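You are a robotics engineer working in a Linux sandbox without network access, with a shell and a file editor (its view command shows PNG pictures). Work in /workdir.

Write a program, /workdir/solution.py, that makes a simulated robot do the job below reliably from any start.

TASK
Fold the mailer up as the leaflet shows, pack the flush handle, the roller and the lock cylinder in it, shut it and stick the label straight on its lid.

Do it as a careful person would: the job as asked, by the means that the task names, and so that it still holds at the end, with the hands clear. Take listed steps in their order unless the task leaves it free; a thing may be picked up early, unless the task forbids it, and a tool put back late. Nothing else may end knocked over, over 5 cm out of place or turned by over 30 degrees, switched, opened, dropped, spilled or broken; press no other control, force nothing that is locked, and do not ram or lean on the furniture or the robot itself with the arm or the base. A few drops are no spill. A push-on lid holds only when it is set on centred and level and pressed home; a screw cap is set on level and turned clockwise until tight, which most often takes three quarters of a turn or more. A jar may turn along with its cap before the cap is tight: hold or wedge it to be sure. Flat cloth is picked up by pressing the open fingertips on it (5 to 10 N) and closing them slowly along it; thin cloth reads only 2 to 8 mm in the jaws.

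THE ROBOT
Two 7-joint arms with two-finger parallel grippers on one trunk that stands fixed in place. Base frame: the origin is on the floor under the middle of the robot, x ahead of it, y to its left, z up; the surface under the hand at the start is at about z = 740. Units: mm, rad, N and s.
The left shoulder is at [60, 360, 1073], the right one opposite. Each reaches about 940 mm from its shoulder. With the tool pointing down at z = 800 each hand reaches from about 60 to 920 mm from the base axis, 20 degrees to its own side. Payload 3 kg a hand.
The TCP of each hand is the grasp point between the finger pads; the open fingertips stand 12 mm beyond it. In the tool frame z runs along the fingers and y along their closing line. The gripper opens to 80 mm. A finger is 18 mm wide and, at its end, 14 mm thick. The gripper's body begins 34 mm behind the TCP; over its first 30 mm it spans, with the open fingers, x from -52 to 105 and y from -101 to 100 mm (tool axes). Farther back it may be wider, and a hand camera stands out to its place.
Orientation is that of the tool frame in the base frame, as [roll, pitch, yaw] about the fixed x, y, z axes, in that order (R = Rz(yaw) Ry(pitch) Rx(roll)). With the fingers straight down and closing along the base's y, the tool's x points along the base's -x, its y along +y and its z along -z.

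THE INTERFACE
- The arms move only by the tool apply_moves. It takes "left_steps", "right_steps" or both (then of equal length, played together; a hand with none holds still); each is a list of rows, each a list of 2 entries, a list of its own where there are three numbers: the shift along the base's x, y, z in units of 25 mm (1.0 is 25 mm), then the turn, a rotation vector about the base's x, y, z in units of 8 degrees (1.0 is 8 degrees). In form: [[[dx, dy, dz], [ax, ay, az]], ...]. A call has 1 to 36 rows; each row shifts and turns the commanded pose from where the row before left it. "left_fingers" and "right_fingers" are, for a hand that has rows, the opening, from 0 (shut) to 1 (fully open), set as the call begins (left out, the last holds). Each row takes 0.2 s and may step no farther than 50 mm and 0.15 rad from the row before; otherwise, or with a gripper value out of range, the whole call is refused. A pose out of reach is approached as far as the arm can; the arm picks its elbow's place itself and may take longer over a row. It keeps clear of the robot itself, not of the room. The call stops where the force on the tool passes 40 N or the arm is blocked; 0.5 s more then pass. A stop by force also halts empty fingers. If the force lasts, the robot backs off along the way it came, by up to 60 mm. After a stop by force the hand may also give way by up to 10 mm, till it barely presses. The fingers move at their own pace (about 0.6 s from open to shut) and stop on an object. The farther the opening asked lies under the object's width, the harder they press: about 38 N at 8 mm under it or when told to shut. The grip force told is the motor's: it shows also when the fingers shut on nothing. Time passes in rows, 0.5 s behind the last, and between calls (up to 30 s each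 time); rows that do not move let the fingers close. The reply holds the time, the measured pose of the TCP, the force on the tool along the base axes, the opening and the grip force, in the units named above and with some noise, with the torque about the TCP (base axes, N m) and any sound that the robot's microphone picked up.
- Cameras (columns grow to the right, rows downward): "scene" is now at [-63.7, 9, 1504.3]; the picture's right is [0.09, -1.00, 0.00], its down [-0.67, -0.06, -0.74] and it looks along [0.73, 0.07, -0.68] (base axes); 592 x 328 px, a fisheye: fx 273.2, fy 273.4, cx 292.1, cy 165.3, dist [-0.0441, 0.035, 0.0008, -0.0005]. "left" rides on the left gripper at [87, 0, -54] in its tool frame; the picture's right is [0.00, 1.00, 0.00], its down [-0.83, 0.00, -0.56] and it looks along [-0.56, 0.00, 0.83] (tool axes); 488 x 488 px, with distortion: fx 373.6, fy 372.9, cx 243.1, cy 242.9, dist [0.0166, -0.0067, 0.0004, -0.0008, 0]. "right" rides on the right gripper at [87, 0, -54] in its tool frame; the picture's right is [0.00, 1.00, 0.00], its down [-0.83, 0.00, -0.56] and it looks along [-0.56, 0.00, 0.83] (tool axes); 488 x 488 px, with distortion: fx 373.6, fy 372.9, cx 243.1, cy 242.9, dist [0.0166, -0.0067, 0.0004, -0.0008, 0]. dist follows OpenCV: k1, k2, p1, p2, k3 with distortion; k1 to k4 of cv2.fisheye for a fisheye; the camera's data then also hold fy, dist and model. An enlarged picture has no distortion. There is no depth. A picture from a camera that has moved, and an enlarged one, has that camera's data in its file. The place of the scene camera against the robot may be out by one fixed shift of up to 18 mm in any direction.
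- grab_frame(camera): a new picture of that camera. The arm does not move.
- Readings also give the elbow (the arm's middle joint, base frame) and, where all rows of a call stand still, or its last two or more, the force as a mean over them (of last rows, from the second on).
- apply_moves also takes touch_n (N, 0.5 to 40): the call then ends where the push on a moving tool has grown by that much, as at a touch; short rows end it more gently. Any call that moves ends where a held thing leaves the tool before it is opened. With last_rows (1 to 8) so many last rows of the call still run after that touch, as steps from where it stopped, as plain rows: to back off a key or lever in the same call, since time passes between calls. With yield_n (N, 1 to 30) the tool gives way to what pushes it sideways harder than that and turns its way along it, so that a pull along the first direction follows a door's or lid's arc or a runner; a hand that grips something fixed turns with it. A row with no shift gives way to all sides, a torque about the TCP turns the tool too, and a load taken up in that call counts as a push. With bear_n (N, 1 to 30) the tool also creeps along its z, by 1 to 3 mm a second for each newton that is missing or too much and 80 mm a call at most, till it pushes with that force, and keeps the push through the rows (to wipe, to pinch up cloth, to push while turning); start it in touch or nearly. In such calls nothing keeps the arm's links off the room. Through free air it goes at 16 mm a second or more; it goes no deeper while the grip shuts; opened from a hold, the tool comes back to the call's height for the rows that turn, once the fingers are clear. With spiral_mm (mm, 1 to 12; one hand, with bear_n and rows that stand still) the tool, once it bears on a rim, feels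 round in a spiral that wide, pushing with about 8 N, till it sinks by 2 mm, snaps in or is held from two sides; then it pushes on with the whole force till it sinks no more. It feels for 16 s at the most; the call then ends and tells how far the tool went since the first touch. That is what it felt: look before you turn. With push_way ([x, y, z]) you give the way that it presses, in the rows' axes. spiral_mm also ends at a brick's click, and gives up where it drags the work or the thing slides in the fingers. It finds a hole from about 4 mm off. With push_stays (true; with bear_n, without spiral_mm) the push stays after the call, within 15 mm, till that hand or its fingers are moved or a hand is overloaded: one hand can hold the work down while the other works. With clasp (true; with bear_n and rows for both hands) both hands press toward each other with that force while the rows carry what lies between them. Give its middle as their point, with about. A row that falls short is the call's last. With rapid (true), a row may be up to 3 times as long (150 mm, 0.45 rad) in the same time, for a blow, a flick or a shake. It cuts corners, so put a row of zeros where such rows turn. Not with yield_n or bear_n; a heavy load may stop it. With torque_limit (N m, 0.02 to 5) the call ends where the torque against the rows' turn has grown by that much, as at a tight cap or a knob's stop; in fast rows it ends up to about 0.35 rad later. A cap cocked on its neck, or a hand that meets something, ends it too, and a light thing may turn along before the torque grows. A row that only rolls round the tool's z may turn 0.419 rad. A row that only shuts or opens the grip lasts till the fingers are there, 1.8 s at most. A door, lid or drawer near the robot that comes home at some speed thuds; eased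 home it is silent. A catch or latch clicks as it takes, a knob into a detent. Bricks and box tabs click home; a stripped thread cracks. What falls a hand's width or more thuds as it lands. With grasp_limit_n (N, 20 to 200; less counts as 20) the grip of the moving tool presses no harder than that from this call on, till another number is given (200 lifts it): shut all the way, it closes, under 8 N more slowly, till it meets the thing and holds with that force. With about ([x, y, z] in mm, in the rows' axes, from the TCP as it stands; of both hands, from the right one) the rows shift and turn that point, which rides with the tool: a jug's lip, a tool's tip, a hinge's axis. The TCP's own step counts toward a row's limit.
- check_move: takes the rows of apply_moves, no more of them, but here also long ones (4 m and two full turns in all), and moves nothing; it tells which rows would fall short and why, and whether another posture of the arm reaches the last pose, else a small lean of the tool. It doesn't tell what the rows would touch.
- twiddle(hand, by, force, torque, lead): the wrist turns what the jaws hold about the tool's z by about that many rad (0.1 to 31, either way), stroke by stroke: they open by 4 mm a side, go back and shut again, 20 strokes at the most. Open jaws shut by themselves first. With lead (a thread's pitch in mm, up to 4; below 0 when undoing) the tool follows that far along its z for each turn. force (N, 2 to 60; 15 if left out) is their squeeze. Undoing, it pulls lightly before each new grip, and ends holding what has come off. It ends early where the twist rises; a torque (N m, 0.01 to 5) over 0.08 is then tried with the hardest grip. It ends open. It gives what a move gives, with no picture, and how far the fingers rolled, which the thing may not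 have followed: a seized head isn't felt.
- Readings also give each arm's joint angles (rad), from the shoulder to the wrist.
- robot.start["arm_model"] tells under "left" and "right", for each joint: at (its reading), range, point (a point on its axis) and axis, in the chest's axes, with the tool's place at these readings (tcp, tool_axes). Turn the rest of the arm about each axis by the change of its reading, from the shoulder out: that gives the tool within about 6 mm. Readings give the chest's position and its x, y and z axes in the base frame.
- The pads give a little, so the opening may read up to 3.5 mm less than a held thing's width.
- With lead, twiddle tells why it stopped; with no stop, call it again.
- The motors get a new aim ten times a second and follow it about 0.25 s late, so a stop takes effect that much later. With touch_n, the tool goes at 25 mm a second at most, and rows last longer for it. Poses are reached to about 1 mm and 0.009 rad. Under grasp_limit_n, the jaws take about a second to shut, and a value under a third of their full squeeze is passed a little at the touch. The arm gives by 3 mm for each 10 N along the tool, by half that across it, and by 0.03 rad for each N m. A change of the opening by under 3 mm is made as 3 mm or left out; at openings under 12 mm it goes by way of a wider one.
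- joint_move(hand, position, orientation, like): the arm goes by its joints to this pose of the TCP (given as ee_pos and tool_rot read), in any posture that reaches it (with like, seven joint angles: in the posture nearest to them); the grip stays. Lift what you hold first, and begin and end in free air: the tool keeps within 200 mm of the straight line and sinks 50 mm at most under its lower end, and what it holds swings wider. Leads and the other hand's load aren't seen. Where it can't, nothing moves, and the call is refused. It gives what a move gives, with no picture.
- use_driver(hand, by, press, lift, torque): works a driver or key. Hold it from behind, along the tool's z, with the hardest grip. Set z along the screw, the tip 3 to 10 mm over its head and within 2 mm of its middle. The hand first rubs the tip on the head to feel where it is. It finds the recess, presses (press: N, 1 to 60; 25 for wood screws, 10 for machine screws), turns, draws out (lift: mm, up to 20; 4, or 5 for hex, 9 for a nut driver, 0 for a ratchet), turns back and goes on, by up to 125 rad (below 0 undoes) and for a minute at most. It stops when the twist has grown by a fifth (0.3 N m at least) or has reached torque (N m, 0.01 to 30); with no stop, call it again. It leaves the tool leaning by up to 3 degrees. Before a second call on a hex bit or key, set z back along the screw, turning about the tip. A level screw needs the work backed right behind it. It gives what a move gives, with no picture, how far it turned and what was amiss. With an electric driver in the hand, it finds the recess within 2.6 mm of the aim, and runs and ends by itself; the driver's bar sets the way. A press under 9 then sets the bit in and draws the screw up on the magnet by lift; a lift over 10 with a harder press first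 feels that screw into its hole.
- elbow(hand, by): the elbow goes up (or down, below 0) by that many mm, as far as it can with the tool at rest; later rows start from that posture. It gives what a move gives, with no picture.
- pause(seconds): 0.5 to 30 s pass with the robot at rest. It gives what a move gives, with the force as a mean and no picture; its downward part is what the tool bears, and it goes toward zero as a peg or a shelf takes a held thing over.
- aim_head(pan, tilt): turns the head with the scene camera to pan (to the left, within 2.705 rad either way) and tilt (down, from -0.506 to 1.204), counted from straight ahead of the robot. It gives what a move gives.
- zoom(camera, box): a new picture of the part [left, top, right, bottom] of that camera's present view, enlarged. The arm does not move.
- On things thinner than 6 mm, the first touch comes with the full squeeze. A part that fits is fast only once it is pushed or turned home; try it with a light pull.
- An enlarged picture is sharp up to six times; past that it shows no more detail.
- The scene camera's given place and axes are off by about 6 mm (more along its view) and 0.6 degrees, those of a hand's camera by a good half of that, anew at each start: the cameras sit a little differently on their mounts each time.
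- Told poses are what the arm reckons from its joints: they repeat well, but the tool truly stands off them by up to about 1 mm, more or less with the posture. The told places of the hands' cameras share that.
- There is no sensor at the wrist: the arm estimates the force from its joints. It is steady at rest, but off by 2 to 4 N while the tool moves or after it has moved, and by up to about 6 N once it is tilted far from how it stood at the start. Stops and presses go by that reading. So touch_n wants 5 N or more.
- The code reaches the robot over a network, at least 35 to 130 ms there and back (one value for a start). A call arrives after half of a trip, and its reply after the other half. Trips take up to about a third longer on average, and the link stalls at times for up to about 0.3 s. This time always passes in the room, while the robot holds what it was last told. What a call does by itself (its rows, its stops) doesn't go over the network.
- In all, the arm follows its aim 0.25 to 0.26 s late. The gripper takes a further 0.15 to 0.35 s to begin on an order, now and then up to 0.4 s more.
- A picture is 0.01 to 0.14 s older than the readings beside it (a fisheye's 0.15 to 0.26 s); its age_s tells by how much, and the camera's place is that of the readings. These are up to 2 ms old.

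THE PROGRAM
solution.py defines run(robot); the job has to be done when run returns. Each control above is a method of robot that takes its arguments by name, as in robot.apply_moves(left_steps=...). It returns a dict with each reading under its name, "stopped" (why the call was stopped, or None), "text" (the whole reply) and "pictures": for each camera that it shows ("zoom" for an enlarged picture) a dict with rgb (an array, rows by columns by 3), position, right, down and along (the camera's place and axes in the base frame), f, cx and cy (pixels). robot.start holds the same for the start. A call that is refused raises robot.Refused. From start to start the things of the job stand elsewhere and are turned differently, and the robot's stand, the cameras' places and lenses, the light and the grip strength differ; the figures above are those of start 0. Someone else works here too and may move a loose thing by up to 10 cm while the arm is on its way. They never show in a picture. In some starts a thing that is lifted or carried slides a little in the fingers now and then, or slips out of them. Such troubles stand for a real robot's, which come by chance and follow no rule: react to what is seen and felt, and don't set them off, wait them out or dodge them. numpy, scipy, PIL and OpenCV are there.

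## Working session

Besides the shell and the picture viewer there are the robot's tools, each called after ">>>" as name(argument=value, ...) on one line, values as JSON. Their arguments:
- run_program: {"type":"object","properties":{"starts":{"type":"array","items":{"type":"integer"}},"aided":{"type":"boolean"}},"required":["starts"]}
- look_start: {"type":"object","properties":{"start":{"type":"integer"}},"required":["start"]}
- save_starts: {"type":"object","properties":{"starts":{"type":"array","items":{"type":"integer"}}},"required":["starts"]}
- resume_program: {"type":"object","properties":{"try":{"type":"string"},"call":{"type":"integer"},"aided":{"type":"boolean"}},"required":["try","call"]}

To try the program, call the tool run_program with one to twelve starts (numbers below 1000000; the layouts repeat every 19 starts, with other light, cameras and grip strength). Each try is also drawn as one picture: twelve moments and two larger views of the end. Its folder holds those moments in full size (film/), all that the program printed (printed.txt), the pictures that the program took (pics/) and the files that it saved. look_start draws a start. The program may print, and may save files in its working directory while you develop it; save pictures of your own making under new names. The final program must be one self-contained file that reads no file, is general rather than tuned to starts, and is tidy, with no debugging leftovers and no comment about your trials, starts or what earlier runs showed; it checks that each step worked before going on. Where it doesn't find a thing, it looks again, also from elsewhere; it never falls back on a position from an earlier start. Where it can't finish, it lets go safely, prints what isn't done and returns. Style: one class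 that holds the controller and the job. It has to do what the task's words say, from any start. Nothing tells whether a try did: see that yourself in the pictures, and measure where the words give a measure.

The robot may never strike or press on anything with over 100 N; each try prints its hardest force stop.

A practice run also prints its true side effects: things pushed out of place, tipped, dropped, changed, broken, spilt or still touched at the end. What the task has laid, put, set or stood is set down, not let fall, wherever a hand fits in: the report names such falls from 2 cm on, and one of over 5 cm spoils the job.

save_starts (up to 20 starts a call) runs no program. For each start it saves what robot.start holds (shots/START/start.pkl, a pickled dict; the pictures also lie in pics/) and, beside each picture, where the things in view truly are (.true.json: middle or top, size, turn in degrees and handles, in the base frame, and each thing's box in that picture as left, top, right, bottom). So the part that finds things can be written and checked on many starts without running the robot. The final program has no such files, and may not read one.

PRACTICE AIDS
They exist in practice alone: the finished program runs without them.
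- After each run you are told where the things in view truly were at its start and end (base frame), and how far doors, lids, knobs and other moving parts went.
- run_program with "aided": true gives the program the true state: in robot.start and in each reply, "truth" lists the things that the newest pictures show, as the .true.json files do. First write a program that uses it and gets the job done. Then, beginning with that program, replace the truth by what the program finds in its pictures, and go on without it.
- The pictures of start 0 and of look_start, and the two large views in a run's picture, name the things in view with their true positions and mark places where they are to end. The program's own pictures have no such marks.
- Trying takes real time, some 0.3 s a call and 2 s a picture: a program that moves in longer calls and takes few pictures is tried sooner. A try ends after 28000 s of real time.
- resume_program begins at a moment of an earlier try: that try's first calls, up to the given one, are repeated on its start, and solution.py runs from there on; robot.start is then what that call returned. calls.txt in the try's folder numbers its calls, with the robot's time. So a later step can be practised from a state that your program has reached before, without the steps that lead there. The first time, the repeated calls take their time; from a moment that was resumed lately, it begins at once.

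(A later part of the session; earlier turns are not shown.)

```bash
cd /workdir && sed -n 1330,1720p solution.py
```

```text
    def set_aside(self, name):
        lean = 35 * self.cramped(name)
        place = self.spare_place(name, lean)
        goal = self.to_work(self.grasps(name, place, lean)[0])

        def onward(pose):
            return self.route('left', shifted(pose, dz=30), shifted(goal, dz=30), 28)

        self.pick(name, onward, lean)
        self.carry(onward(self.taken))
        self.set_down(shifted(goal, dz=1))
        self.items[name] = place
        self.let_go('left', min(self.opening('left') + 16, 80), 95)
        self.locate(name)

    def cage_pose(self, place, corner, roll, gap=0.0, dz=0.0):
        """Shut fingertips in a corner between an ear and a side flap of the blank at a place."""
        half = np.abs(turn('z', roll).as_matrix()[:2, :2]) @ (14, 9) - 1.5 * abs(sin(2 * roll))
        point = (corner[0] * (156 + half[0] + gap), corner[1] * (57.5 + half[1] + gap), dz)
        return self.seen_from(place, at(point, turn('z', roll) * ACROSS))

    def cages(self, way):
        """Ways to hold the blank by two opposite corners and how far each takes it, the best first."""
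        options = []
        for corner in itertools.product((-1, 1), repeat=2):
            line = np.degrees(np.arctan2(70 * corner[1], 168 * corner[0]))
            places = list(itertools.takewhile(lambda place: abs(wrap(place[2] + line - 90)) < 73, way))
            grips, eases = {}, {}
            for hand, own in zip(HANDS, (corner, (-corner[0], -corner[1]))):
                grips[hand] = [(own, roll) for roll in range(0, 360, 45)]
                eases[hand] = np.zeros((len(grips[hand]), len(places)))
                for row, grip in zip(eases[hand], grips[hand]):
                    path = list(itertools.takewhile(lambda pose: self.hand_room(self.to_base(pose)) > 4,
                                                    (self.cage_pose(place, *grip) for place in places)))
                    if len(path) > 1:
                        row[:len(path)] = np.max([self.eases(hand, path, posture) for posture in POSTURES], 0)
                        row -= 0.15 * abs(sin(2 * grip[1]))
            for last in range(1, len(places)):
                ease = min(*(eases[hand][:, last].max() for hand in HANDS), 0.85)
                if ease > 0.15 and (last % 3 == 0 or last == len(places) - 1):
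                    options.append((last / (len(way) - 1) + 0.3 * (last == len(way) - 1) + 2 * ease, last,
                                    {hand: grips[hand][eases[hand][:, last].argmax()] for hand in HANDS}))
        return [option[1:] for option in sorted(options, key=lambda option: -option[0])]

    def slide_blank(self, way):
        """Slide the flat blank along its way, caught between the fingertips of both hands."""
        def poses(places, gap, dz=0):
            low = (1.4, 1.9, 1.0)[self.misses % 3]
            return {hand: [self.cage_pose(place, *grips[hand], gap, low + dz) for place in places] for hand in HANDS}

        self.park(*HANDS)
        self.look()
        while len(way) > 1:
            if apart(self.mailer_place(), way[0]) > 25:
                raise Trouble('the blank is off its way')
            way = [self.mailer_place(), *way[1:]]
            for last, grips in sorted(self.cages(way), key=lambda cage: self.tried.count(cage[1]))[:8]:
                paths = {hand: poses(way[:1], 6, 60)[hand] + poses(way[:last + 1], 0)[hand] for hand in HANDS}
                if all(self.suit(*pair) for pair in paths.items()) and self.can_reach(paths):
                    break
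            else:
                raise Trouble('the hands cannot get round the blank')
            self.approach(paths, dict.fromkeys(HANDS, 0))
            self.tried.append(grips)
            self.move(poses([self.mailer_place()], 6, 6), step=20)
            self.settle(*HANDS)
            self.move(poses([self.mailer_place()], 6), step=4)
            self.move(poses([self.mailer_place()], 2), step=4)
            self.move(poses(way[1:last + 1], 2), step=10, spin=0.06, wait=1)
            way, self.tried = way[last:], []
            self.move(poses(way[:1], 7), step=4)
            self.move(poses(way[:1], 7, 60), step=20)
            self.state.update(x=way[0][0], y=way[0][1], yaw=wrap(way[0][2]))
            self.park(*HANDS)
            self.look()

    # ---- folding the tray

    def pinch(self, hand, path, opening=36, distance=70):
        """Come at a panel along the fingers and shut them on it, at the first pose of a path."""
        path = listed(path)
        self.approach({hand: [back(path[0], distance), *path]}, {hand: opening})
        self.move({hand: path[0]}, step=20)
        self.move(jaws={hand: 0}, wait=2)
        self.check_grip(hand)

    def check_grip(self, *hands):
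        if not all(0.8 < self.opening(hand) < 9 for hand in hands):
            raise Trouble('the card is not in the fingers')

    def overbend(self, hand, there, home, hold, opening=36, distance=70):
        """Pinch a panel, bend it too far, hold it so for some rows, and lead it to where it rests."""
        self.pinch(hand, there + home, opening, distance)
        self.move({hand: there[1:]}, wait=hold)
        self.check_grip(hand)
        self.move({hand: home}, wait=1)
        self.let_go(hand, 28, distance)

    def raise_flap(self, hand, name):
        """Bend up one of two opposite flaps.

        The back of a finger presses on the flap's edge and lifts it by friction, while the other
        hand stems against the push: at the other flap's edge, or holding it if it stands already.
        Once the flap stays a little off the table, the finger goes under it for the rest.
        """
        length, y, top, opening, last_tilt, lean = FLAPS[name]
        crease, other = PANELS[f'right {name}'][1][0], OTHER[hand]
        lean_rot = turn('x', -lean) * ACROSS
        flat = self.state[f'{other} {name}'] < 45

        def finger(side, x, z, tilt=0):
            s = SIDE[side]
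            return at((s * x, y, z + 4), turn('y', s * tilt) * lean_rot,
                      (-5 * np.sign(lean), s * (opening / 2 + 14), 8))

        def overlap(angle):
            return np.interp(angle, (0, 20, 33, 45, 60, 90), (4.2, 3.9, 3.4, 2.3, 1.5, 1))

        def arc(angle):
            if angle < 90:
                return finger(hand, crease + length * cos(angle) + 1.5 * sin(angle) - overlap(angle),
                              max(length * sin(angle) - np.interp(angle, (45, 60), (8, 11)), 0.7))
            return finger(hand, crease + (length - 12) * cos(angle) + 1.5 * sin(angle) - 1,
                          1.5 + (length - 12) * sin(angle) - 1.5 * cos(angle), min(angle - 90, last_tilt))

        def strut(angle):
            return finger(hand, crease + (length - 4.2) * cos(angle), 0.7 + (length - 4.2) * sin(angle))

        def brace(by):
            if flat:
                return finger(other, crease + length - by, 0.7)
            return at((SIDE[other] * (crease - by), y + 2, 14), lean_rot)

        start = np.clip(self.state[f'{hand} {name}'], 10, 75)
        near = shifted(arc(start), SIDE[hand] * 12)
        paths = {hand: [shifted(near, dz=11), near, arc(45), arc(top)],
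                 other: [shifted(brace(-8), dz=11) if flat else back(brace(0), 60), brace(0)]}
        self.approach(paths, {hand: opening, other: opening if flat else 36})
        self.move({hand: near, other: brace(-7 * flat)}, step=3 if flat else 12)
        if not flat:
            self.move(jaws={other: 0}, wait=2)
            self.check_grip(other)
        if start < 12:
            self.move({hand: strut(0), other: brace(4.2)}, step=3, wait=1)
            self.move({hand: [strut(angle) for angle in (8, 16, 24, 32)]}, step=4, wait=1)
            self.move({hand: [shifted(near, dz=22), near], other: brace(0)}, step=6)
        for angles, step, wait in (((10,), 3, 1), ((20, 26, 33, 39, 45, 52, 60, 75, 90), 4, 0),
                                   (np.linspace(90, top, 8)[1:], 8, 50), (np.linspace(top, 100, 5)[1:], 12, 0)):
            angles = np.maximum(angles, start)
            self.move({hand: [arc(angle) for angle in angles], other: [brace(overlap(angle)) for angle in angles]},
                      step=step, wait=wait)
        self.state.update({f'{hand} {name}': 88, **({f'{hand} top': 6} if name == 'inner' else {})})
        self.move({hand: [finger(hand, crease + 12, length), finger(hand, crease + 20, 100)]}, step=12)
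        self.let_go(other, max(opening, 24), 70)

    def crease_inner_wall(self, hand):
        """Crease an inner wall; if the blank has been moved while it is still flat, make room anew."""
        if apart(self.mailer_place(), self.stage) > 45 and max(self.state[f'{side} inner'] for side in HANDS) < 10:
            self.make_room()
        self.raise_flap(hand, 'inner')

    def rock_forward(self):
        """Carry the blank to its place by the inner walls, and press it down on its front wall.

        It is stood on that wall's edge, so that the push goes through the fingers and doesn't
        twist it in them. As it rises it is moved away from the trunk, which would cramp the wrists.
        """
        start, bent = self.mailer_place(), max(self.state['front'], 0)
        work = vec(*self.work[:2], start[2] + wrap(self.work[2] - start[2]))

        def grips(tilt=0.0, slope=0.0, lift=0.0, place=work):
            share = np.interp(tilt, (20, 70), (0, 1))
            shift = (share * np.clip(work[1], -40, 40), share * (max(510, self.edge + 122) - work[0]) - 59 * (1 - cos(slope)),
                     59 * sin(slope) - 1.5 * (1 - cos(slope)) + lift)
            poses = [shifted(about((vec(s * 175.5, 25, 42), turn('x', -52) * ACROSS), FRONT_CREASE, turn('x', tilt)), *shift)
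                     for s in SIDE.values()]
            return [self.seen_from(place, pose) for pose in poses]

        def paths(pairs):
            return dict(zip(HANDS, map(list, zip(*pairs))))

        carry = [grips(lift=4, place=place) for place in np.linspace(start, work, 5)]
        rise = [grips(tilt, max(tilt - bent, 0), 7) for tilt in np.linspace(0, 72, 10)[1:]]
        press = [grips(*angles, -0.5) for angles in np.linspace((72, 72 - bent), (85, 0), 13)]
        home = [grips(tilt, 0, -min(0.5, tilt / 40)) for tilt in np.linspace(85, 0, 18)[1:]]
        above = [back(pose, 45) for pose in grips(place=start)]
        self.approach(paths([above, *carry, *rise, *press, *home]), dict.fromkeys(HANDS, 36))
        self.move(paths([grips(place=start)]), step=20)
        self.move(jaws=dict.fromkeys(HANDS, 0), wait=2)
        self.check_grip(*HANDS)
        self.move(paths(carry), step=20, spin=0.05)
        self.state.update(x=work[0], y=work[1], yaw=wrap(work[2]))
        self.move(paths(rise), step=25)
        self.move(paths(press), step=6, wait=50)
        self.state['front'] = 47
        self.move(paths(home), step=15, wait=1)
        self.move(jaws=dict.fromkeys(HANDS, 30), wait=2, loose=True)
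        self.move(paths([grips(lift=70)]), step=20)

    def far_hand(self):
        """The hand whose arm is less cramped at the mailer's front."""
        return 'left' if self.state['y'] < 0 else 'right'

    def bend_front_wall(self):
        """Pinch the front wall by its top edge and bend it inward as far as the hand can go."""
        hand = self.far_hand()
        x = -SIDE[hand] * np.clip(100 - abs(self.state['y']), 30, 70)

        def pose(angle):
            up = vec(0, -cos(angle), sin(angle))
            return at(FRONT_CREASE + (x, 0, 0) + 40.5 * up, axes(-up, (SIDE[hand], 0, 0)))

        self.overbend(hand, [pose(angle) for angle in np.linspace(max(self.state['front'], 55), 126, 12)],
                      [pose(angle) for angle in np.linspace(126, 76, 8)[1:]], 120, distance=35)
        self.state['front'] = 74

    def hold_handle(self, hand):
        """Hold the blank down by an inner wall, in a posture that also suits rolling that side up."""
        s = SIDE[hand]
        grip = about((vec(s * 175.5, 0, 42), ACROSS), (s * 175.2, 0, 2), turn('y', s * 12))
        self.pinch(hand, [about(grip, BACK_CREASE, turn('x', -self.state['tilt'])),
                          (vec(s * 150, -8, 50), turn('y', s * 38) * ACROSS), (vec(s * 104, -8, 36), ACROSS)], 44, 60)
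        self.move({hand: grip}, step=8)
        self.state.update({f'{hand} inner': 72, 'back': self.state['back'] + self.state['tilt'], 'tilt': 0})

    def hold_front(self, hand, x=68, z=50, lean=30):
        self.pinch(hand, (vec(SIDE[hand] * x, -57.5, z), turn('y', SIDE[hand] * lean) * ALONG[hand]), 30, 60)

    @staticmethod
    def on_ear(hand, end, wall, ear, height, out, slant, dz=0.0):
        """A pinch on an ear (end -1: front, 1: back) while its wall and it stand at these angles."""
        s = SIDE[hand]
        up, inward = vec(0, end * cos(wall), sin(wall)), vec(0, -end * sin(wall), cos(wall))
        along = cos(ear) * vec(s, 0, 0) + sin(ear) * inward
        return (vec(s * 104.8, end * 56.5, 1.5 + dz) + height * up + out * along,
                axes(-cos(slant) * up - sin(slant) * along, cos(slant) * along - sin(slant) * up))

    def crank_front_wall(self):
        """Turn a front ear outward, and use it as a crank to overbend the front wall."""
        hand = self.far_hand()
        start = min(self.state['front'] + 16, 88), self.state[f'{hand} front ear']

        def pose(wall, ear):
            return self.on_ear(hand, -1, wall, ear, 44, 37, 16, -1.0 * (wall > 90))

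        way = [(92, -20), (95, -45), (99, -70), *((wall, -96) for wall in np.linspace(105, 145, 8))]
        self.hold_handle(OTHER[hand])
        self.overbend(hand, [pose(*angles) for angles in [start] + way],
                      [pose(*angles) for angles in way[-2::-1] + [(87, 0), (87, 20), (87, 0)]], 80, 46, 35)
        self.state.update({'front': 84, f'{hand} front ear': 0})
        self.let_go(OTHER[hand], 44, 60)

    def fold_front_ear(self, hand):
        s, wall = SIDE[hand], self.state['front']
        up, inward = vec(0, -cos(wall), sin(wall)), vec(0, sin(wall), cos(wall))

        def pose(angle):
            along = cos(angle) * vec(s, 0, 0) + sin(angle) * inward
            return at(FRONT_CREASE + (s * 104.8, 0, 0) + 39 * along + 27 * up, axes(-up, along))

        self.hold_handle(OTHER[hand])
        self.overbend(hand, [pose(angle) for angle in np.linspace(self.state[f'{hand} front ear'], 138, 20)],
                      [pose(angle) for angle in np.linspace(138, 80, 9)[1:]], 60, distance=50)
        self.state[f'{hand} front ear'] = 80
        self.let_go(OTHER[hand], 44, 60)

    def raise_back_wall(self):
        """Lift the back wall by its left ear, in two grips; the left hand then holds it upright."""
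        def first(wall):
            return self.on_ear('left', 1, wall, self.state['left back ear'], 27, 38, 44, -min(1.5, wall / 13))

        def second(share):
            wall, ear = (self.state[name] + (goal - self.state[name]) * share
                         for name, goal in (('back', 90), ('left back ear', 68)))
            return self.on_ear('left', 1, wall, ear, 35, 43, 10, -5 * min(1, 3 * share))

        if self.state['back'] < 18:
            self.overbend('left', [first(wall) for wall in np.linspace(max(self.state['back'], 0), 61, 9)],
                          [first(wall) for wall in np.linspace(61, 34, 5)[1:]], 40)
            self.state['back'] = 26
            self.park('left')
            self.look(('back',))
        path = [second(share) for share in np.linspace(0, 1, 9)]
        self.pinch('left', path, 36, 35)
        self.move({'left': path[1:]}, wait=2)
        self.check_grip('left')
        self.state.update({'back': 90, 'left back ear': 68})

    def lift_outer_wall(self, hand):
        """With the inner wall in hand, bend the outer wall up so that a finger fits under it."""
        s = SIDE[hand]

        def pose(wall, handle, pull=0.0):
            x = 108.3 + 59 * cos(wall) + 6.9 * cos(wall + 6) + 40.5 * cos(handle) - pull
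            z = 1.5 + 59 * sin(wall) + 6.9 * sin(wall + 6) + 40.5 * sin(handle)
            return vec(s * x, 0, z), turn('y', s * (90 - handle)) * ACROSS

        self.move({hand: [pose(wall, 78 + 0.48 * wall, min(2, wall / 7.5))
                          for wall in np.linspace(0, 50, 9)[1:]]}, wait=20)
        self.check_grip(hand)
        self.move({hand: [pose(wall, 102) for wall in np.linspace(50, 27, 4)[1:]]})
        self.let_go(hand, 50, 60)
        self.state[f'{hand} outer'] = 25

    def roll_side(self, hand):
        """Push the outer wall upright and squeeze the inner one down over the ears; returns whether it clicked.

        The tabs land on the base beside their slots. Shut jaws draw them past the slots, and
        as the jaws part under a firm push, they drop in.
        """
        s = SIDE[hand]

        def pose(x, z, tilt, opening):
            return at((s * x, -8, z), turn('y', s * tilt) * ACROSS, (0, -s * opening / 2, 12))

        def under(wall):
            if wall < 52:
                return pose(103.7 + 66 * cos(wall), 66 * sin(wall) - 7.6, 38, 80)
            radius = 56 - (wall - 52) / 7.6
            return pose(108.3 + radius * cos(wall) + 1.5 * sin(wall), 1.5 + radius * sin(wall) - 1.5 * cos(wall), 38, 80)

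        start = pose(182, 11, 38, 80)
        above = back(shifted(start, dz=10), 70)
        if self.parked(hand):
            self.travel({hand: [above, start, pose(110, 24, 0, 12)]}, {hand: 80})
        self.move({hand: above}, {hand: 80})
        self.move({hand: [back(shifted(start, dz=5), 20), start]}, step=15)
        self.move({hand: [under(wall) for wall in np.linspace(27, 90, 12)]}, step=8)
        self.move({hand: pose(110.8, 52, 38, 44)}, {hand: 44}, step=6, wait=2, loose=True)
        self.move({hand: [pose(110.8, 52, 15, 44), pose(110.8, 46, 0, 44)]}, step=6, spin=0.08, loose=True)
        self.clicks = 0
        self.state.update({f'{hand} outer': 50, f'{hand} top': 40})
        for opening, z in ((37, 38), (30, 31), (23, 27), (17, 25), (12, 24)):
            self.move({hand: pose(110.3, z, 0, opening)}, {hand: opening}, wait=2, strict=False, loose=True)
        for push, opening in ((20, 12), (30, 13), *((15, 0), (30, 0), (30, 13)) * 6):
            if self.clicks < 2:
                self.take(self.robot.apply_moves(**{hand + '_steps': [[[0] * 3] * 2] * 10, hand + '_fingers': opening / 80},
                                                 bear_n=push, push_stays=True))
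        self.settle(hand)
        if self.clicks:
            self.locked |= {'tilt', 'front', 'back', *(f'{hand} {name}' for name in ('outer', 'top', 'inner', 'front ear', 'back ear'))}
            self.state.update(dict.fromkeys(self.locked, 89.5), tilt=0)
        self.move({hand: shifted(self.now(hand), dz=8)}, {hand: 24}, wait=2, strict=False)
        self.move({hand: shifted(self.now(hand), dz=65)}, step=20, strict=False)
        self.settle(hand)
        return self.clicks > 0

    def lock_side(self, hand):
        if not any(self.roll_side(hand) for _ in range(3)):
            raise Trouble(f'the {hand} wall did not click home')

    def fold_right_side(self):
        flat = self.state['right outer'] < 15
        if flat:
            self.hold_handle('right')
        else:
            self.hold_front('right', 55, 58, 10)
        self.raise_back_wall()
        if flat:
            self.lift_outer_wall('right')
        else:
            self.let_go('right', 24)
            self.park('right')
        self.lock_side('right')
        self.let_go('left', 30, 60)
        self.state['left back ear'] = 80

    def fold_left_side(self):
        self.hold_front('right')
        if self.state['left outer'] < 15:
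            self.hold_handle('left')
            self.lift_outer_wall('left')
        self.lock_side('left')
        self.let_go('right', 24)
        self.move({'left': (vec(-160, -8, 150), turn('y', -20) * ACROSS)})

    # ---- the lid's flaps

    @staticmethod
    def on_lid(lid, pose):
        """A pose given in the lid's frame: from its crease, y runs along it and z inward."""
        rot = turn('x', 90 + lid)
        return LID_CREASE + rot.apply(pose[0]), rot * pose[1]

    def lid_angle(self):
        return self.state['lid'] + self.state['back'] - 90

    def hold_tray(self, hand):
        """Hold the front wall; once a wing is folded, the hand stays upright to be clear of it."""
        self.hold_front(hand, *((45, 52, 0) if self.state['left wing'] > 45 else ()))
```

```bash
cd /workdir && sed -n 1720,2060p solution.py
```

```text
        self.hold_front(hand, *((45, 52, 0) if self.state['left wing'] > 45 else ()))

    def fold_tuck(self):
        """Bend the tuck flap inward and the lid back, so that the hand stays nearly upright."""
        def pose(lid, tuck):
            along, side = vec(0, cos(tuck), sin(tuck)), vec(-1, 0, 0)
            rot = axes(-cos(20) * along - sin(20) * side, cos(20) * side - sin(20) * along)
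            return self.on_lid(lid, (vec(-35, 109.5, 0) + 36 * along, rot))

        start, bent, rest = (self.lid_angle(), self.state['tuck']), (-92, 115), (-54, 68)
        self.hold_tray('right')
        self.overbend('left', [pose(*angles) for angles in np.linspace(start, bent, 13)],
                      [pose(*angles) for angles in np.linspace(bent, rest, 5)[1:]], 50, 40, 55)
        self.state.update(lid=rest[0], tuck=rest[1])
        self.let_go('right', 24)

    def fold_wing(self, hand):
        """Sweep a wing of the lid inward with the shut fingertips."""
        s, lid = SIDE[hand], self.lid_angle()
        rot = turn('z', s * 10) * turn('y', s * 45) * ACROSS

        def pose(angle, radius=40):
            corner = np.interp(angle, (120, 145), (14, -14))
            point = (s * (97 + radius * cos(angle) + 1.5 * sin(angle)), 58, radius * sin(angle) - 1.5 * cos(angle))
            return self.on_lid(lid, at(point, rot, (0, s * corner, 12)))

        sweep = [pose(angle) for angle in np.linspace(0, 154, 18)]
        self.hold_tray(OTHER[hand])
        self.travel({hand: [shifted(pose(-12, 62), dz=50), *sweep]}, {hand: 0})
        self.move({hand: [back(pose(-12, 62), 8), pose(-12, 42)]}, step=20)
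        self.move({hand: sweep}, step=8, wait=50)
        self.state[f'{hand} wing'] = 88
        self.move({hand: [*(pose(angle) for angle in np.linspace(154, 75, 6)[1:]), back(pose(75), 70)]})
        self.let_go(OTHER[hand], 24)

    # ---- packing

    def in_tray(self, name):
        """Whether the left hand's camera shows a good part of an item in the tray."""
        view = self.view_from('left', (0, 0, 0), turn('x', -22) * ACROSS, 300)
        floor = self.placed(lattice((-100, -52), (100, 52), 2), self.mailer_place())[None, :, :2]
        area = 4 * self.from_above(view, self.looks_like(view, name) * ~view['hidden'], floor, 12).sum()
        return area > 0.5 * ITEMS[name][0] * ITEMS[name][1]

    def pack(self, name):
        """Carry an item low over the table to the tray's front or side, and from there over its wall."""
        point, rot, slack, nudge = BERTHS[name]
        upright = axes([0, 0, -1], rot.apply([1, 0, 0]))

        def way(pose):
            x, y, _ = pose[0]
            if y < -100 and x > -160:
                spots = [(x, min(y, -150))] * 4
            else:
                x = min(x, -235) if y > -100 else x
                spots = [(x, y), ((x - 235) / 2, y / 2), (-215, -10), (-185, -25)]
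            halfway = self.route('left', pose, at((*spots[2], 35), upright), 0)[2][1]
            return [*(at((*spot, 35), turned) for spot, turned in zip(spots, (pose[1], halfway, upright))),
                    at((*spots[3], 85), upright), at((point[0], -40, 85), rot), at((*point[:2], 75), rot)]

        if name in self.fetched and self.in_tray(name):
            return
        if self.cramped(name):
            self.keep_free((lattice((-215, -230), (215, 200)), self.mailer_place()))
            self.set_aside(name)
        self.pick(name, lambda pose: [*way(pose), at(point, rot)])
        self.fetched.add(name)
        self.carry(way(self.taken)[:3])
        if not self.unmoved():
            raise Trouble('the mailer has been moved')
        self.carry(way(self.taken)[3:])
        self.set_down(at(point, rot))
        self.move({'left': shifted(self.now('left'), dy=nudge)}, step=8, strict=False)
        self.move(jaws={'left': self.opening('left') + slack}, wait=3, loose=True)
        self.move({'left': [at((point[0], -10, 85), rot), at((point[0], -35, 120), upright)]}, step=15, loose=True)
        if not self.in_tray(name):
            raise Trouble(f'the {name} is not in the tray')

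    # ---- shutting

    def raise_lid(self):
        """Push the lid upright from behind while the other hand holds the tray."""
        holder = self.far_hand()
        hand, s = OTHER[holder], -SIDE[holder]
        start, rot = self.lid_angle(), turn('x', -30) * turn('y', s * 12) * ALONG[hand]

        def pose(lid, gap=0):
            deep = np.interp(lid, (-36, -28), (8, 0))
            point, _ = self.on_lid(lid, (vec(s * 45, 101.5 + deep, -1.5 - gap), rot))
            return at(point, rot, (0, s * 14, 12 - deep))

        push = [pose(lid) for lid in np.linspace(start, 5, 12)]
        self.hold_tray(holder)
        self.travel({hand: [back(pose(start, 14), 70), *push]}, {hand: 0})
        self.move({hand: pose(start, 14)}, step=20)
        self.move({hand: push}, step=10, wait=40)
        self.state.update(lid=-15, tuck=60)
        self.move({hand: [*(pose(lid) for lid in np.linspace(5, -27, 4)[1:]), back(pose(-27), 70)]})
        self.let_go(holder, 24, 32)
        self.move({holder: [shifted(self.now(holder), dx, -40) for dx in (0, -s * 50)]})

    def shut_lid(self):
        """Lead the tuck in behind the front wall and press the lid home.

        The hand sits astride the lid's far crease, one fingertip on the tuck and one on the
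        lid. The tuck is bent no more than it must be: its spring is what keeps the lid shut.
        """
        hand = OTHER[self.far_hand()]
        s, lid = SIDE[hand], self.lid_angle()

        def astride(lid, tuck, reach):
            point = vec(s * 20, 109.5 + reach * cos(tuck) + 1.5 * sin(tuck), reach * sin(tuck) - 1.5 * cos(tuck))
            rot = turn('x', max(lid - np.degrees(np.arccos((point[2] + 1.5) / 70)), -40)) * ALONG[hand]
            return at(self.on_lid(lid, (point, rot))[0], rot, (0, s * 35, 12))

        def pressing(lid, pitch, dz=0):
            rot = turn('x', pitch) * ALONG[hand]
            return shifted(at(self.on_lid(lid, (vec(s * 20, 37, -1.5), rot))[0], rot, (0, -s * 40, 12)), dz=dz)

        if lid < 66:
            way = [(lid, self.state['tuck'] - 10, 40), (np.clip(lid + 3, 12, 66), 100, 40),
                   (np.clip(lid + 5, 30, 66), 114, 40), (66, 114, 40), (77, 108, 24)]
            path = [astride(*values) for ends in zip(way, way[1:]) for values in np.linspace(*ends, 9)[1:]]
            self.approach({hand: [back(astride(*way[0]), 45), *path[::4], pressing(91, -10)]}, {hand: 70})
            self.move({hand: astride(*way[0])}, step=20)
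            self.state['lid'] = 40
            self.move({hand: path}, step=8, loose=True)
        else:
            self.approach({hand: [pressing(79, 2, 40), pressing(91, -10)]}, {hand: 80})
        self.move({hand: pressing(79, 2)}, {hand: 80}, step=4, wait=2, loose=True)
        self.move({hand: [pressing(83, -10), pressing(91, -10, -3)]}, step=4, wait=50, loose=True)
        self.state.update({'lid': 90, 'tuck': 90, 'left wing': 90, 'right wing': 90})
        self.move({hand: shifted(self.now(hand), dz=60)}, step=10, loose=True)

    # ---- the label

    @staticmethod
    def slanted(rise, hold):
        """A hand that comes at the label from the front, by so many degrees over the level."""
        swing, side = hold
        toward, right = vec(0, -cos(rise), sin(rise)), vec(1, 0, 0)
        return axes(-cos(swing) * toward - sin(swing) * right, side * (cos(swing) * right - sin(swing) * toward))

    def on_label(self, bend, angle, rise, hold, opening=0):
        """The lower pad under the label's near end, which stands up at an angle from where it bends."""
        rot = self.slanted(rise, hold)
        return at(vec(*bend) + LABEL_END * vec(0, -cos(angle), sin(angle)), rot,
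                  (0, -np.sign(rot.apply([0, 1, 0])[2]) * opening / 2, -2.5))

    def laying(self, rise, hold):
        """The hand's way down as it lays the label, whose far edge stays where it meets the lid.

        The hand ends low and steep, so that most of the label lies flat and takes hold.
        """
        return [self.on_label((18, y, LID_CREASE[2] + height), max(rise, steep), max(rise, steep), hold)
                for y, height, steep in ((12, 98, 0), (12, 62, 0), (12, 50, 0), (0, 36, 0), (-8, 22, 60),
                                         (-12, 12, 68), (-13, -8, 70), (-48, 0, 70))]

    def peel_label(self):
        """Lift the end of the label that sticks out of the feeder with one finger, pinch it, and peel it up."""
        def on_end(rise, hold, angle, opening, dy=0, dz=0):
            bend = (0, LABEL_END - LABEL[1] / 2 + dy, LABEL_HEIGHT + dz)
            return self.seen_from(self.label, self.on_label(bend, angle, rise, hold, opening))

        def path(rise, hold):
            under = on_end(rise, hold, 0, 80, -4, -10)
            return [back(under, 45), under, *(on_end(rise, hold, rise, 0, *shift)
                                              for shift in ((0, 0), (1, 12), (6, 30), (18, 55), (32, 90)))]

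        def whole(rise, hold, slope):
            peeling, laying = path(rise, hold), self.laying(slope, hold)
            return peeling + self.route('right', peeling[-1], laying[0], LABEL_CARRIED) + laying[1:]

        self.seek_label()
        ways = sorted(itertools.product((48, 58, 68), HOLDS, (52, 64)), key=lambda way: (
            way[0] / 100 + self.tried.count(way[:2]) / 4 - self.best_ease('right', whole(*way), 0.8)))
        for rise, hold, slope in ways[:6]:
            if self.suit('right', whole(rise, hold, slope)):
                break
        else:
            raise Trouble('the label is out of reach')
        self.go({'right': path(rise, hold)[0]}, {'right': 80})
        place = self.find_label(self.picture('right'), LABEL_HEIGHT)
        if place is not None:
            if apart(place, self.label) > 25:
                raise Trouble('the label has been moved')
            self.label = place
        self.tried.append((rise, hold))
        self.move({'right': path(rise, hold)[:2]}, step=8, touch_n=12)
        for angle in np.linspace(0, rise - 10, 9):
            out = angle / 18  # a widening arc, so that the label is not pushed edge on
            self.move({'right': on_end(rise, hold, angle, 80, -out * cos(angle), out * sin(angle))},
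                      step=3, touch_n=10, strict=False)
        for opening in (68, 56, 44, 30, 14):
            self.move({'right': on_end(rise, hold, rise - 10, opening)}, {'right': opening},
                      step=4, wait=2, strict=False, loose=True)
        self.hold = hold
        self.move({'right': on_end(rise, hold, rise, 0)}, {'right': 0}, wait=4, strict=False, loose=True)
        self.move({'right': path(rise, hold)[3:]}, {'right': 0}, step=6)
        if self.opening('right') < 0.1:
            raise Trouble('the label is not in the fingers')

    def lay_label(self):
        """Set the label's far edge on the lid, roll the rest down after it, and draw the finger off."""
        way = max((self.laying(slope, self.hold) for slope in (52, 58, 64)),
                  key=lambda way: min(self.ease('right', way), 0.7))
        self.approach({'right': way}, {'right': 0})
        self.move({'right': way[1]}, step=10, wait=5)
        self.move({'right': way[2:6]}, step=4, loose=True)
        self.move({'right': way[6]}, step=1.5, touch_n=8, strict=False, loose=True)
        down = self.now('right')
        self.move(jaws={'right': 22}, wait=5, loose=True)
        self.move({'right': [shifted(down, dy=-4, dz=4), shifted(down, dy=-36, dz=4)]}, step=4, loose=True)
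        self.move({'right': shifted(down, dy=-36, dz=55)})

    def label_on_lid(self):
        """The label's place on the lid, or None."""
        lid = np.zeros(MAP.shape[:2], np.uint8)
        self.paint(lid, self.placed(corners((-80, -40, 0), (80, 40, 0)), self.mailer_place()))
        self.park(*HANDS)
        return self.find_label(self.mailer_picture(), LID_CREASE[2], lid)

    def put_label_on(self):
        """Peel the label off the feeder, unless it is on the finger still, and lay it on the lid."""
        if self.label_on_lid() is None:
            if self.hold is None or self.find_label(self.table_picture(), LABEL_HEIGHT) is not None:
                self.hold = None
                self.peel_label()
            self.lay_label()
            if self.label_on_lid() is None:
                raise Trouble('the label is not on the lid')
        self.hold = None

    def press_label(self):
        """Dab the label down from its far end to its near one."""
        place = self.label_on_lid()
        if place is None:
            raise Trouble('the label is not on the lid')
        x, y, _ = self.seen_from(place, (vec(0, 0, 0), ACROSS))[0]
        dabs = [at((x, y + dy, 57.5 + 0.03 * dy), ACROSS) for dy in (36, 18, 0, -18, -36)]
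        self.approach({'right': [shifted(dabs[0], dz=35), *dabs]}, {'right': 24})
        if abs(wrap(place[2] - self.state['yaw'])) > 6 or abs(y) > 14:
            print('Not done well: the label is not straight on the lid')
        for dab in dabs:
            self.move({'right': shifted(dab, dz=9)}, step=15)
            self.move({'right': dab}, step=2, touch_n=8, strict=False)
            self.move({'right': shifted(dab, dz=9)}, step=5)

    # ---- the job

    def steps(self):
        """Each step's name and action, and the least angles that creases must have after it."""
        return [
            ('finding the blank', self.survey, {}),
            ('making room', self.make_room, {}),
            *((f'creasing the {hand} inner wall', partial(self.crease_inner_wall, hand), {f'{hand} inner': 70})
              for hand in HANDS[::-1]),
            ('creasing the front wall', self.rock_forward, {'front': 36}),
            *((f'folding the {hand} back ear', partial(self.raise_flap, hand, 'back ear'), {f'{hand} back ear': 72})
              for hand in HANDS[::-1]),
            ('raising the front wall', self.bend_front_wall, {'front': 64}),
            ('standing the front wall upright', self.crank_front_wall,
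             {'front': 79, 'left front ear': -40, 'right front ear': -40}),
            *((f'folding the {hand} front ear', partial(self.fold_front_ear, hand), {f'{hand} front ear': 62})
              for hand in HANDS),
            ('rolling up the right side', self.fold_right_side,
             {'tilt': -5, 'back': 75, 'right outer': 75, 'right top': 65}),
            ('rolling up the left side', self.fold_left_side, {'left outer': 75, 'left top': 65}),
            ('folding the tuck', self.fold_tuck, {'lid': -75, 'tuck': 52}),
            *((f'folding the {hand} wing', partial(self.fold_wing, hand), {f'{hand} wing': 74}) for hand in HANDS),
            *((f'packing the {name}', partial(self.pack, name), {}) for name in ITEMS),
            ('raising the lid', self.raise_lid, {'lid': -32, 'tuck': 40}),
            ('shutting the lid', self.shut_lid, {'lid': 82}),
            ('sticking the label on', self.put_label_on, {}),
            ('pressing the label down', self.press_label, {}),
        ]

    def review(self, goals):
        """Look at the mailer with the hands out of the way; returns the creases that fall short."""
        self.park(*HANDS)
        more = []
        if 'lid' in goals:
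            lean = np.interp(self.state['lid'], (40, 80), (21, 36))
            more = [self.view_from('left', (0, 30, 70), turn('y', -lean) * ALONG['left'], 340)]
            self.park('left')
        self.look([name for name in goals if name not in self.locked], more)
        return [name for name, angle in goals.items() if self.state[name] < angle]

    def get_clear(self):
        """Put back an item that is carried, let go of the mailer, and park the hands."""
        self.settle(*HANDS)
        taken, self.taken = self.taken, None
        if taken and self.opening('left') > 10:
            low = self.now('left')[0][0] < -200
            with suppress(Trouble):
                self.carry(self.route('left', self.now('left'), shifted(taken, dz=30), 30 if low else None))
                self.set_down(taken)
        hands = [hand for hand in HANDS if not self.parked(hand) and (hand == 'left' or self.hold is None)]
        self.move(jaws={hand: np.clip(self.opening(hand) + 16, 28, 80) for hand in hands if self.grips(hand)},
                  wait=2, strict=False, loose=True)
        for hand in hands:
            if self.now(hand)[0][2] < self.mailer_points()[:, 2].max() - TABLE + 25:
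                self.move({hand: back(self.now(hand), 50)}, step=15, strict=False, loose=True)
        self.park(*HANDS)

    def attempt(self, name, action, goals):
        """Do a step, and again if it did not work; returns whether it is done."""
        for misses in range(8):
            self.misses = misses
            try:
                if misses:
                    self.get_clear()
                    if self.backdrop and not self.review(goals) and goals:
                        return True
                action()
                short = self.review(goals)
                if not short:
                    return True
                print(f'Trouble in {name}: not folded far enough: {", ".join(short)}')
            except (Trouble, self.robot.Refused, ValueError, IndexError, cv2.error) as trouble:
                print(f'Trouble in {name}: {trouble}')
        return False

    def run(self):
        steps = self.steps()
        while steps and self.attempt(*steps[0]):
            steps.pop(0)
        if steps:
            self.hold = None
            with suppress(Trouble, self.robot.Refused):
                self.get_clear()
                self.move(jaws=dict.fromkeys(HANDS, 40), wait=2, loose=True)
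            print('Not done:', ', '.join(name for name, _, _ in steps))


def run(robot):
    MailerJob(robot).run()
```

```bash
cd /workdir && cat lg.sh; for s in 5700 5702 5716; do echo "== $s"; sh lg.sh 115 $s 03 | cut -c1-200 | head -48; done
```

```text
# lg.sh RUN START [from-step]
sed -n "/^${3:-00} /,\$p" runs/$1_start$2/log.txt | grep -v "^  \[[0-9]*\] posture" | sed 's/:[0-9][0-9][0-9]*//g; s/ (1 is at the shoulder)//; s/; the commanded pose is now.* @/ @/; s/; the commanded pose is now.*//; s/suit < travel < //; s/approach < //' | cut -c1-${W:-190}
== 5700
03 creasing the left inner wall @113 t=208 cpu=13
  [132] look 0.79 moved[-0.4  0.8  0.5] err[ 0.6 -1.2 -0.4]  Ltop=-1(+7) Linner=14(-7) Rinner=83(+14)
Trouble in creasing the left inner wall: not folded far enough: left inner
  [134] look 0.90 moved[-0.6  1.2  0.4] err[ 0.1 -1.5 -0.4]  Ltop=-1(+7) Linner=14(-7) Rinner=83(+10)
  [153] look 0.91 moved[-0.1  0.5  0.4] err[ 0.3 -1.3 -0.4]  Ltop=9(-3) Linner=92(+5) Rinner=83(+9)
04 creasing the front wall @153 t=299 cpu=14
  [155] suit left 0.16 True [482. 209. 810.] rock_forward
  [157] suit right 0.35 True [ 486. -142.  810.] rock_forward
  [163] ease left 0.16 [-1.3  1.   1.7  2.8 -1.7  1.   1.6] rock_forward
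  [165] ease right 0.42 [ 1.4  0.4 -0.6  2.9  0.3 -0.5  0.5] rock_forward
  [170] look 0.78 moved[0. 0. 0.] err[ 0.6 -0.  -0.1]  Linner=83(+11) Rinner=84(+8)
05 folding the right back ear @170 t=345 cpu=16
  [188] look 0.90 moved[-0.6 -2.   0.1] err[ 0.3 -0.1 -0.4]  Linner=83(+8) Rinner=84(+8)
06 folding the left back ear @188 t=385 cpu=16
  [207] look 0.88 moved[0.7 1.1 0.4] err[ 0.4 -0.8 -0.4]  Linner=83(+7) Rinner=84(+9)
07 raising the front wall @207 t=427 cpu=17
  [208] suit left 0.47 True [316. -91. 813.] pinch
  [221] look 0.87 moved[1.6 1.8 0.4] err[-0.5 -1.  -0.1]  Linner=83(+7) Rinner=84(+9)
08 standing the front wall upright @221 t=472 cpu=18
  [229] suit left 0.45 True [365. 131. 819.] pinch
  [242] look 0.89 moved[ 0.5 -1.   0.1] err[-0.8 -0.9 -0.1]  Linner=83(+7) Rinner=74(+2)
09 folding the left front ear @242 t=529 cpu=19
  [249] suit left 0.66 True [359. 121. 830.] pinch
  [262] look 0.89 moved[ 0.8 -2.1  0.1] err[-0.9 -0.4 -0.1]  
10 folding the right front ear @262 t=576 cpu=20
  [271] suit right 0.31 True [ 357. -169.  830.] pinch
  [272] ease right 0.34 [ 0.3  0.   0.2  2.9 -0.4  0.1 -0.6] go < travel < pinch
  [273] ease right 0.29 [ 0.5  0.3 -0.1  2.8 -1.  -0.  -0.2] pinch < overbend < fold_front_ear
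  [284] look 0.87 moved[0.9 2.4 0.1] err[-0.2 -1.3  0.1]  Linner=74(+2)
11 rolling up the right side @284 t=629 cpu=22
  [302] look 0.91 moved[-0.8 -0.7 -0.1] err[ 0.1 -1.3  0.2]  front=84(+0) back=28(-2) Rbe=86(+2) Rfe=80(+3) Rtop=6(+2)
  [320] STOP stopped in row 3 (right hand): the held thing left the tool @ roll_side < <genexpr> < lock_side < fold_right_side
        l p[-120.   16.   36.] e[ 1.4 -0.5  4.2] F[ 1.  1. -0.] o2.6 q[-0.7  1.   1.2  2.4 -1.7  0.9  1.3] | r p[101.  -7.  38.] e[ 2.7  0.7 -0.8] F[ 1. -1. -1.] o17.0 q[-0.9  1.2  1.2  2.5 
  [323] STOP stopped in row 2 (right hand): the held thing left the tool @ roll_side < <genexpr> < lock_side < fold_right_side
        l p[-119.   17.   36.] e[ 1.5 -0.1  4.3] F[ 3. -1. -1.] o2.6 q[-0.7  1.   1.2  2.4 -1.7  0.8  1.3] | r p[104.  -7.  36.] e[-0.1  0.6  0.4] F[0. 1. 1.] o12.5 q[-0.9  1.1  1.2  2.5 -1.
  [327] heard: click, click roll_side < <genexpr> < lock_side < fold_right_side
  [333] look 0.69 moved[-1.1  1.3 -2.2] err[-0.1  0.7 -0.4]  
12 rolling up the left side @333 t=727 cpu=23
  [335] suit right 0.60 True [ 361. -120.  842.] pinch
  [357] STOP stopped in row 3 (left hand): the held thing left the tool @ roll_side < <genexpr> < lock_side < fold_left_side
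        l p[-98.  -8.  38.] e[-3.2  0.4 -4.5] F[-3.  1. -1.] o17.3 q[-0.7  1.2  1.2  2.4 -1.5  1.   1.5] | r p[ 69. -58.  50.] e[ 1.1 -0.2  0.4] F[ 3.  1. -0.] o2.8 q[ 1.1  0.3 -0.4  2.6  1.
  [365] heard: click, click roll_side < <genexpr> < lock_side < fold_left_side
  [372] look 0.82 moved[-1.9 -1.7 -0.6] err[0.1 0.5 0.5]  
13 folding the tuck @372 t=803 cpu=23
  [373] suit right 0.58 True [ 359. -121.  842.] pinch
  [394] look 0.79 moved[-2.1  0.5  0.5] err[ 0.2 -1.4 -0.4]  back=90(+0) lid=-54(+1) tuck=67(+0) Lbe=90(+0) Lfe=90(+0) Louter=90(+0) Ltop=88(+2) Linner=92(-2)
14 folding the left wing @394 t=849 cpu=25
  [395] suit right 0.59 True [ 358. -122.  842.] pinch
== 5702
03 creasing the left inner wall @107 t=163 cpu=10
  [126] look 0.91 moved[-1.   1.  -0.3] err[ 0.7 -1.3  0.5]  Linner=14(-8) Rinner=84(+7)
Trouble in creasing the left inner wall: not folded far enough: left inner
  [128] look 0.94 moved[-0.7  1.3 -0.5] err[ 1.  -1.   0.5]  Linner=14(-7) Rinner=84(+6)
  [147] look 0.92 moved[-0.   1.  -0.5] err[ 0.3 -1.   0.5]  Rinner=84(+6)
04 creasing the front wall @147 t=252 cpu=12
  [149] suit left 0.36 True [520. 108. 810.] rock_forward
  [151] suit right 0.16 True [ 523. -243.  810.] rock_forward
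  [157] ease right 0.15 [-1.3  1.   1.7  2.8 -1.7  1.1  1.6] rock_forward
  [164] look 0.83 moved[0. 0. 0.] err[ 0.9 -0.4 -0. ]  Ltop=5(-3) Linner=84(+10)
05 folding the right back ear @164 t=298 cpu=13
  [182] look 0.89 moved[-1.9 -2.6  0. ] err[ 0.7  0.2 -0.4]  Linner=84(+8) Rbe=87(-1)
06 folding the left back ear @182 t=338 cpu=13
  [201] look 0.90 moved[-0.7  0.8  0.4] err[ 1.8 -0.7 -0.3]  Linner=84(+8)
07 raising the front wall @201 t=379 cpu=14
  [216] look 0.92 moved[-0.8  0.7  0.3] err[ 0.4 -0.4 -0. ]  Linner=84(+8)
08 standing the front wall upright @216 t=429 cpu=15
  [236] look 0.89 moved[-0.4 -1.6  0. ] err[-0.2 -0.9  0.2]  Linner=84(+8) Rfe=-1(-1) Rinner=74(+1)
09 folding the left front ear @236 t=480 cpu=16
  [256] look 0.90 moved[-0.8 -2.1 -0.2] err[ 0.4 -0.5  0.5]  Linner=84(+8)
10 folding the right front ear @256 t=526 cpu=17
  [264] suit right 0.65 True [ 393. -172.  829.] pinch
  [277] look 0.91 moved[-1.4  1.5 -0.5] err[ 0.9 -0.9  0.3]  Linner=74(+2) Rfe=80(+0)
11 rolling up the right side @277 t=574 cpu=18
  [294] look 0.86 moved[-0.9 -2.1 -0.3] err[ 0.7 -1.   0.5]  front=82(+0) back=24(-1)
  [311] STOP stopped in row 3 (right hand): the held thing left the tool @ roll_side < <genexpr> < lock_side < fold_right_side
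        l p[-120.   16.   35.] e[ 0.4 -0.4  3.9] F[ 3. -1.  1.] o2.8 q[-0.7  1.1  1.1  2.3 -1.7  0.9  1.2] | r p[98. -7. 40.] e[ 3.1  0.9 -2.9] F[-3. -1.  1.] o23.6 q[-0.8  1.   1.1  2.4 -1.
  [313] STOP stopped in row 3 (right hand): the held thing left the tool @ roll_side < <genexpr> < lock_side < fold_right_side
        l p[-120.   16.   35.] e[ 1.1 -0.2  3.7] F[ 2. -0.  1.] o2.8 q[-0.7  1.1  1.1  2.3 -1.7  0.9  1.2] | r p[101.  -8.  37.] e[ 2.4 -0.5 -1.8] F[-2. -3.  1.] o17.2 q[-0.8  1.   1.1  2.4 
  [315] STOP stopped in row 3 (right hand): the held thing left the tool @ roll_side < <genexpr> < lock_side < fold_right_side
        l p[-119.   17.   35.] e[2.  0.  3.9] F[3. 0. 0.] o2.8 q[-0.7  1.1  1.1  2.3 -1.7  0.9  1.2] | r p[104.  -8.  36.] e[ 2.5  0.  -1.1] F[-3.  0. -1.] o12.6 q[-0.8  1.   1.1  2.4 -1.4  
  [321] heard: click, click roll_side < <genexpr> < lock_side < fold_right_side
  [327] look 0.76 moved[-3.7  3.  -4.5] err[ 0.2 -1.9  0.1]  Router=90(+0) Rtop=86(+3)
12 rolling up the left side @327 t=673 cpu=19
  [353] STOP stopped in row 3 (left hand): the force on the tool passed its limit at 40 N (the readings @ roll_side < <genexpr> < lock_side < fold_left_side
        l p[-104.   -7.   31.] e[ 0.6  0.7 -4.7] F[-2. -1.  7.] o14.6 q[-0.7  1.1  1.2  2.3 -1.5  1.   1.4] | r p[ 68. -58.  50.] e[ 0.1 -0.3  0.1] F[-1. -0. -1.] o2.8 q[-1.1  1.4  1.1  2.6 
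  [356] heard: click, click roll_side < <genexpr> < lock_side < fold_left_side
  [363] look 0.85 moved[-0.2  0.9 -0.1] err[ 0.3 -2.   0.1]  Ltop=88(+2) Rinner=93(-4)
13 folding the tuck @363 t=741 cpu=20
  [385] look 0.79 moved[-0.3  3.  -0.1] err[ 0.2 -1.1  0.2]  back=89(+0) lid=-53(+0) tuck=67(+1) Lbe=90(+0) Lfe=90(+0) Louter=90(+0) Linner=92(-2)
14 folding the left wing @385 t=787 cpu=21
  [401] look 0.83 moved[-1.2  1.1 -0.2] err[ 0.8 -1.9  0.4]  Lwing=91(+1)
15 folding the right wing @401 t=829 cpu=22
  [417] look 0.85 moved[-1.8  1.9  0.6] err[ 0.5 -1.2 -0.4]  Rwing=86(+1)
16 packing the flush handle @417 t=871 cpu=23
  [437] in_tray flush handle True (array([-33.7,   8.5,  11. ]), 0, -1)
  [439] look 0.86 moved[-0.5  1.2  0.4] err[ 0.5 -1.2 -0.4]  
17 packing the roller @439 t=906 cpu=24
== 5716
03 creasing the left inner wall @120 t=201 cpu=12
  [121] suit left 0.45 True [353. 196. 765.] raise_flap
  [122] suit right 0.43 True [ 352. -239.  826.] raise_flap
  [123] ease right 0.43 [-0.1 -0.1  0.6  3.   0.1  0.2  0.3] go < travel < raise_flap
  [125] ease right 0.32 [ 0.1  0.3  0.   2.9 -0.8  0.   1. ] raise_flap < crease_inner_wall
  [127] ease right 0.32 [ 0.1  0.3  0.   2.9 -0.8  0.   1. ] raise_flap < crease_inner_wall
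  [129] ease right 0.31 [ 0.1  0.3  0.1  2.9 -0.8  0.   1. ] raise_flap < crease_inner_wall
  [130] ease right 0.32 [ 0.1  0.3  0.   2.9 -0.8  0.   1. ] raise_flap < crease_inner_wall
  [131] ease right 0.31 [ 0.1  0.3  0.1  2.9 -0.8  0.   1. ] raise_flap < crease_inner_wall
  [133] ease right 0.31 [ 0.1  0.3  0.1  2.9 -0.8  0.   1. ] raise_flap < crease_inner_wall
  [134] ease right 0.31 [ 0.1  0.3  0.1  2.9 -0.8  0.   1. ] raise_flap < crease_inner_wall
  [139] look 0.75 moved[0.7 0.1 0.3] err[-0.5 -0.5 -0.5]  Rinner=81(+18)
Trouble in creasing the left inner wall: not folded far enough: left inner
  [141] look 0.76 moved[0.5 0.5 0.5] err[-0.7 -0.7 -0.5]  Rinner=81(+18)
  [143] suit left 0.57 True [353. 196. 765.] raise_flap
  [145] suit right 0.50 True [ 352. -240.  826.] raise_flap
  [162] look 0.77 moved[0.7 0.7 0.5] err[-0.3 -1.2 -0.6]  Rinner=82(+18)
04 creasing the front wall @162 t=296 cpu=14
  [164] suit left -9.68 True [414. 109. 810.] rock_forward
  [166] suit right 0.19 True [ 410. -242.  810.] rock_forward
  [172] ease right 0.18 [-1.3  1.   1.7  2.8 -1.7  1.1  1.6] rock_forward
  [179] look 0.71 moved[0. 1. 0.] err[-0.6 -1.5 -0.2]  Ltop=6(-5) Linner=84(+9) Rinner=84(+15)
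05 folding the right back ear @179 t=342 cpu=16
  [184] STOP stopped in row 5 (left hand): the force on the tool passed its limit at 40 N (the readings @ raise_flap
        l p[-198.   75.   15.] e[ -1.3   0.6 -10.9] F[-1.  1. -1.] o39.6 q[ 0.8  0.5 -0.4  2.3  0.5  0.8  0. ] | r p[197.  75.  16.] e[-0.   0.7 -9.9] F[1. 1. 1.] o39.6 q[-1.   1.3  1.2  2.2
  [184] raised at raise_flap 
Trouble in folding the right back ear: stopped in row 5 (left hand): the force on the tool passed its limit at 40 N (the readings are from after the stop)
  [189] look 0.72 moved[0.6 1.5 0.2] err[ 0.1 -1.4 -0.2]  Linner=84(+8) Rbe=0(+0) Rinner=84(+14)
  [207] look 0.77 moved[-1.1 -3.6  0.2] err[ 0.8 -1.6 -0.3]  Linner=84(+8) Rbe=88(+1) Rinner=84(+13)
06 folding the left back ear @207 t=394 cpu=17
  [226] look 0.83 moved[0.2 1.6 0.3] err[ 0.1 -2.4 -0.4]  Ltop=6(-6) Linner=84(+7) Rinner=84(+10)
07 raising the front wall @226 t=435 cpu=17
  [227] suit left 0.54 True [285. -96. 813.] pinch
  [240] look 0.90 moved[0.9 2.4 0.4] err[-0.5 -2.2 -0.4]  Ltop=6(-6) Linner=84(+7) Rinner=84(+8)
08 standing the front wall upright @240 t=479 cpu=18
  [241] suit right 0.42 True [ 391. -222.  840.] pinch
  [248] suit left 0.33 True [333. 126. 819.] pinch
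  [249] ease left 0.37 [-0.9  0.6  1.2  2.8 -1.6  0.3  0.1] go < travel < pinch
  [257] ease left 0.40 [-0.9  0.6  1.1  2.8 -1.5  0.2  0.1] let_go < overbend < crank_front_wall
  [261] look 0.90 moved[ 0.5 -1.8  0.4] err[-0.3 -0.9 -0.6]  Ltop=6(-6) Linner=84(+7) Rfe=-1(-1) Rinner=74(+2)
09 folding the left front ear @261 t=536 cpu=20
  [263] suit right 0.45 True [ 391. -225.  840.] pinch
  [266] ease right 0.43 [-0.6  0.4  0.7  2.8 -1.   0.1  1. ] pinch < hold_handle < fold_front_ear
  [268] ease right 0.43 [-0.6  0.4  0.7  2.8 -1.   0.1  1. ] hold_handle < fold_front_ear
  [270] suit left 0.36 True [327. 116. 830.] pinch
  [271] ease left 0.38 [ 0.4  0.   0.3  2.9 -0.5  0.2 -0.4] go < travel < pinch
  [272] ease left 0.36 [ 0.5  0.3  0.   2.7 -1.   0.1  0. ] pinch < overbend < fold_front_ear
  [283] look 0.89 moved[ 1.3 -2.1 -0.4] err[-0.9 -1.1  0.2]  Linner=84(+7)
```

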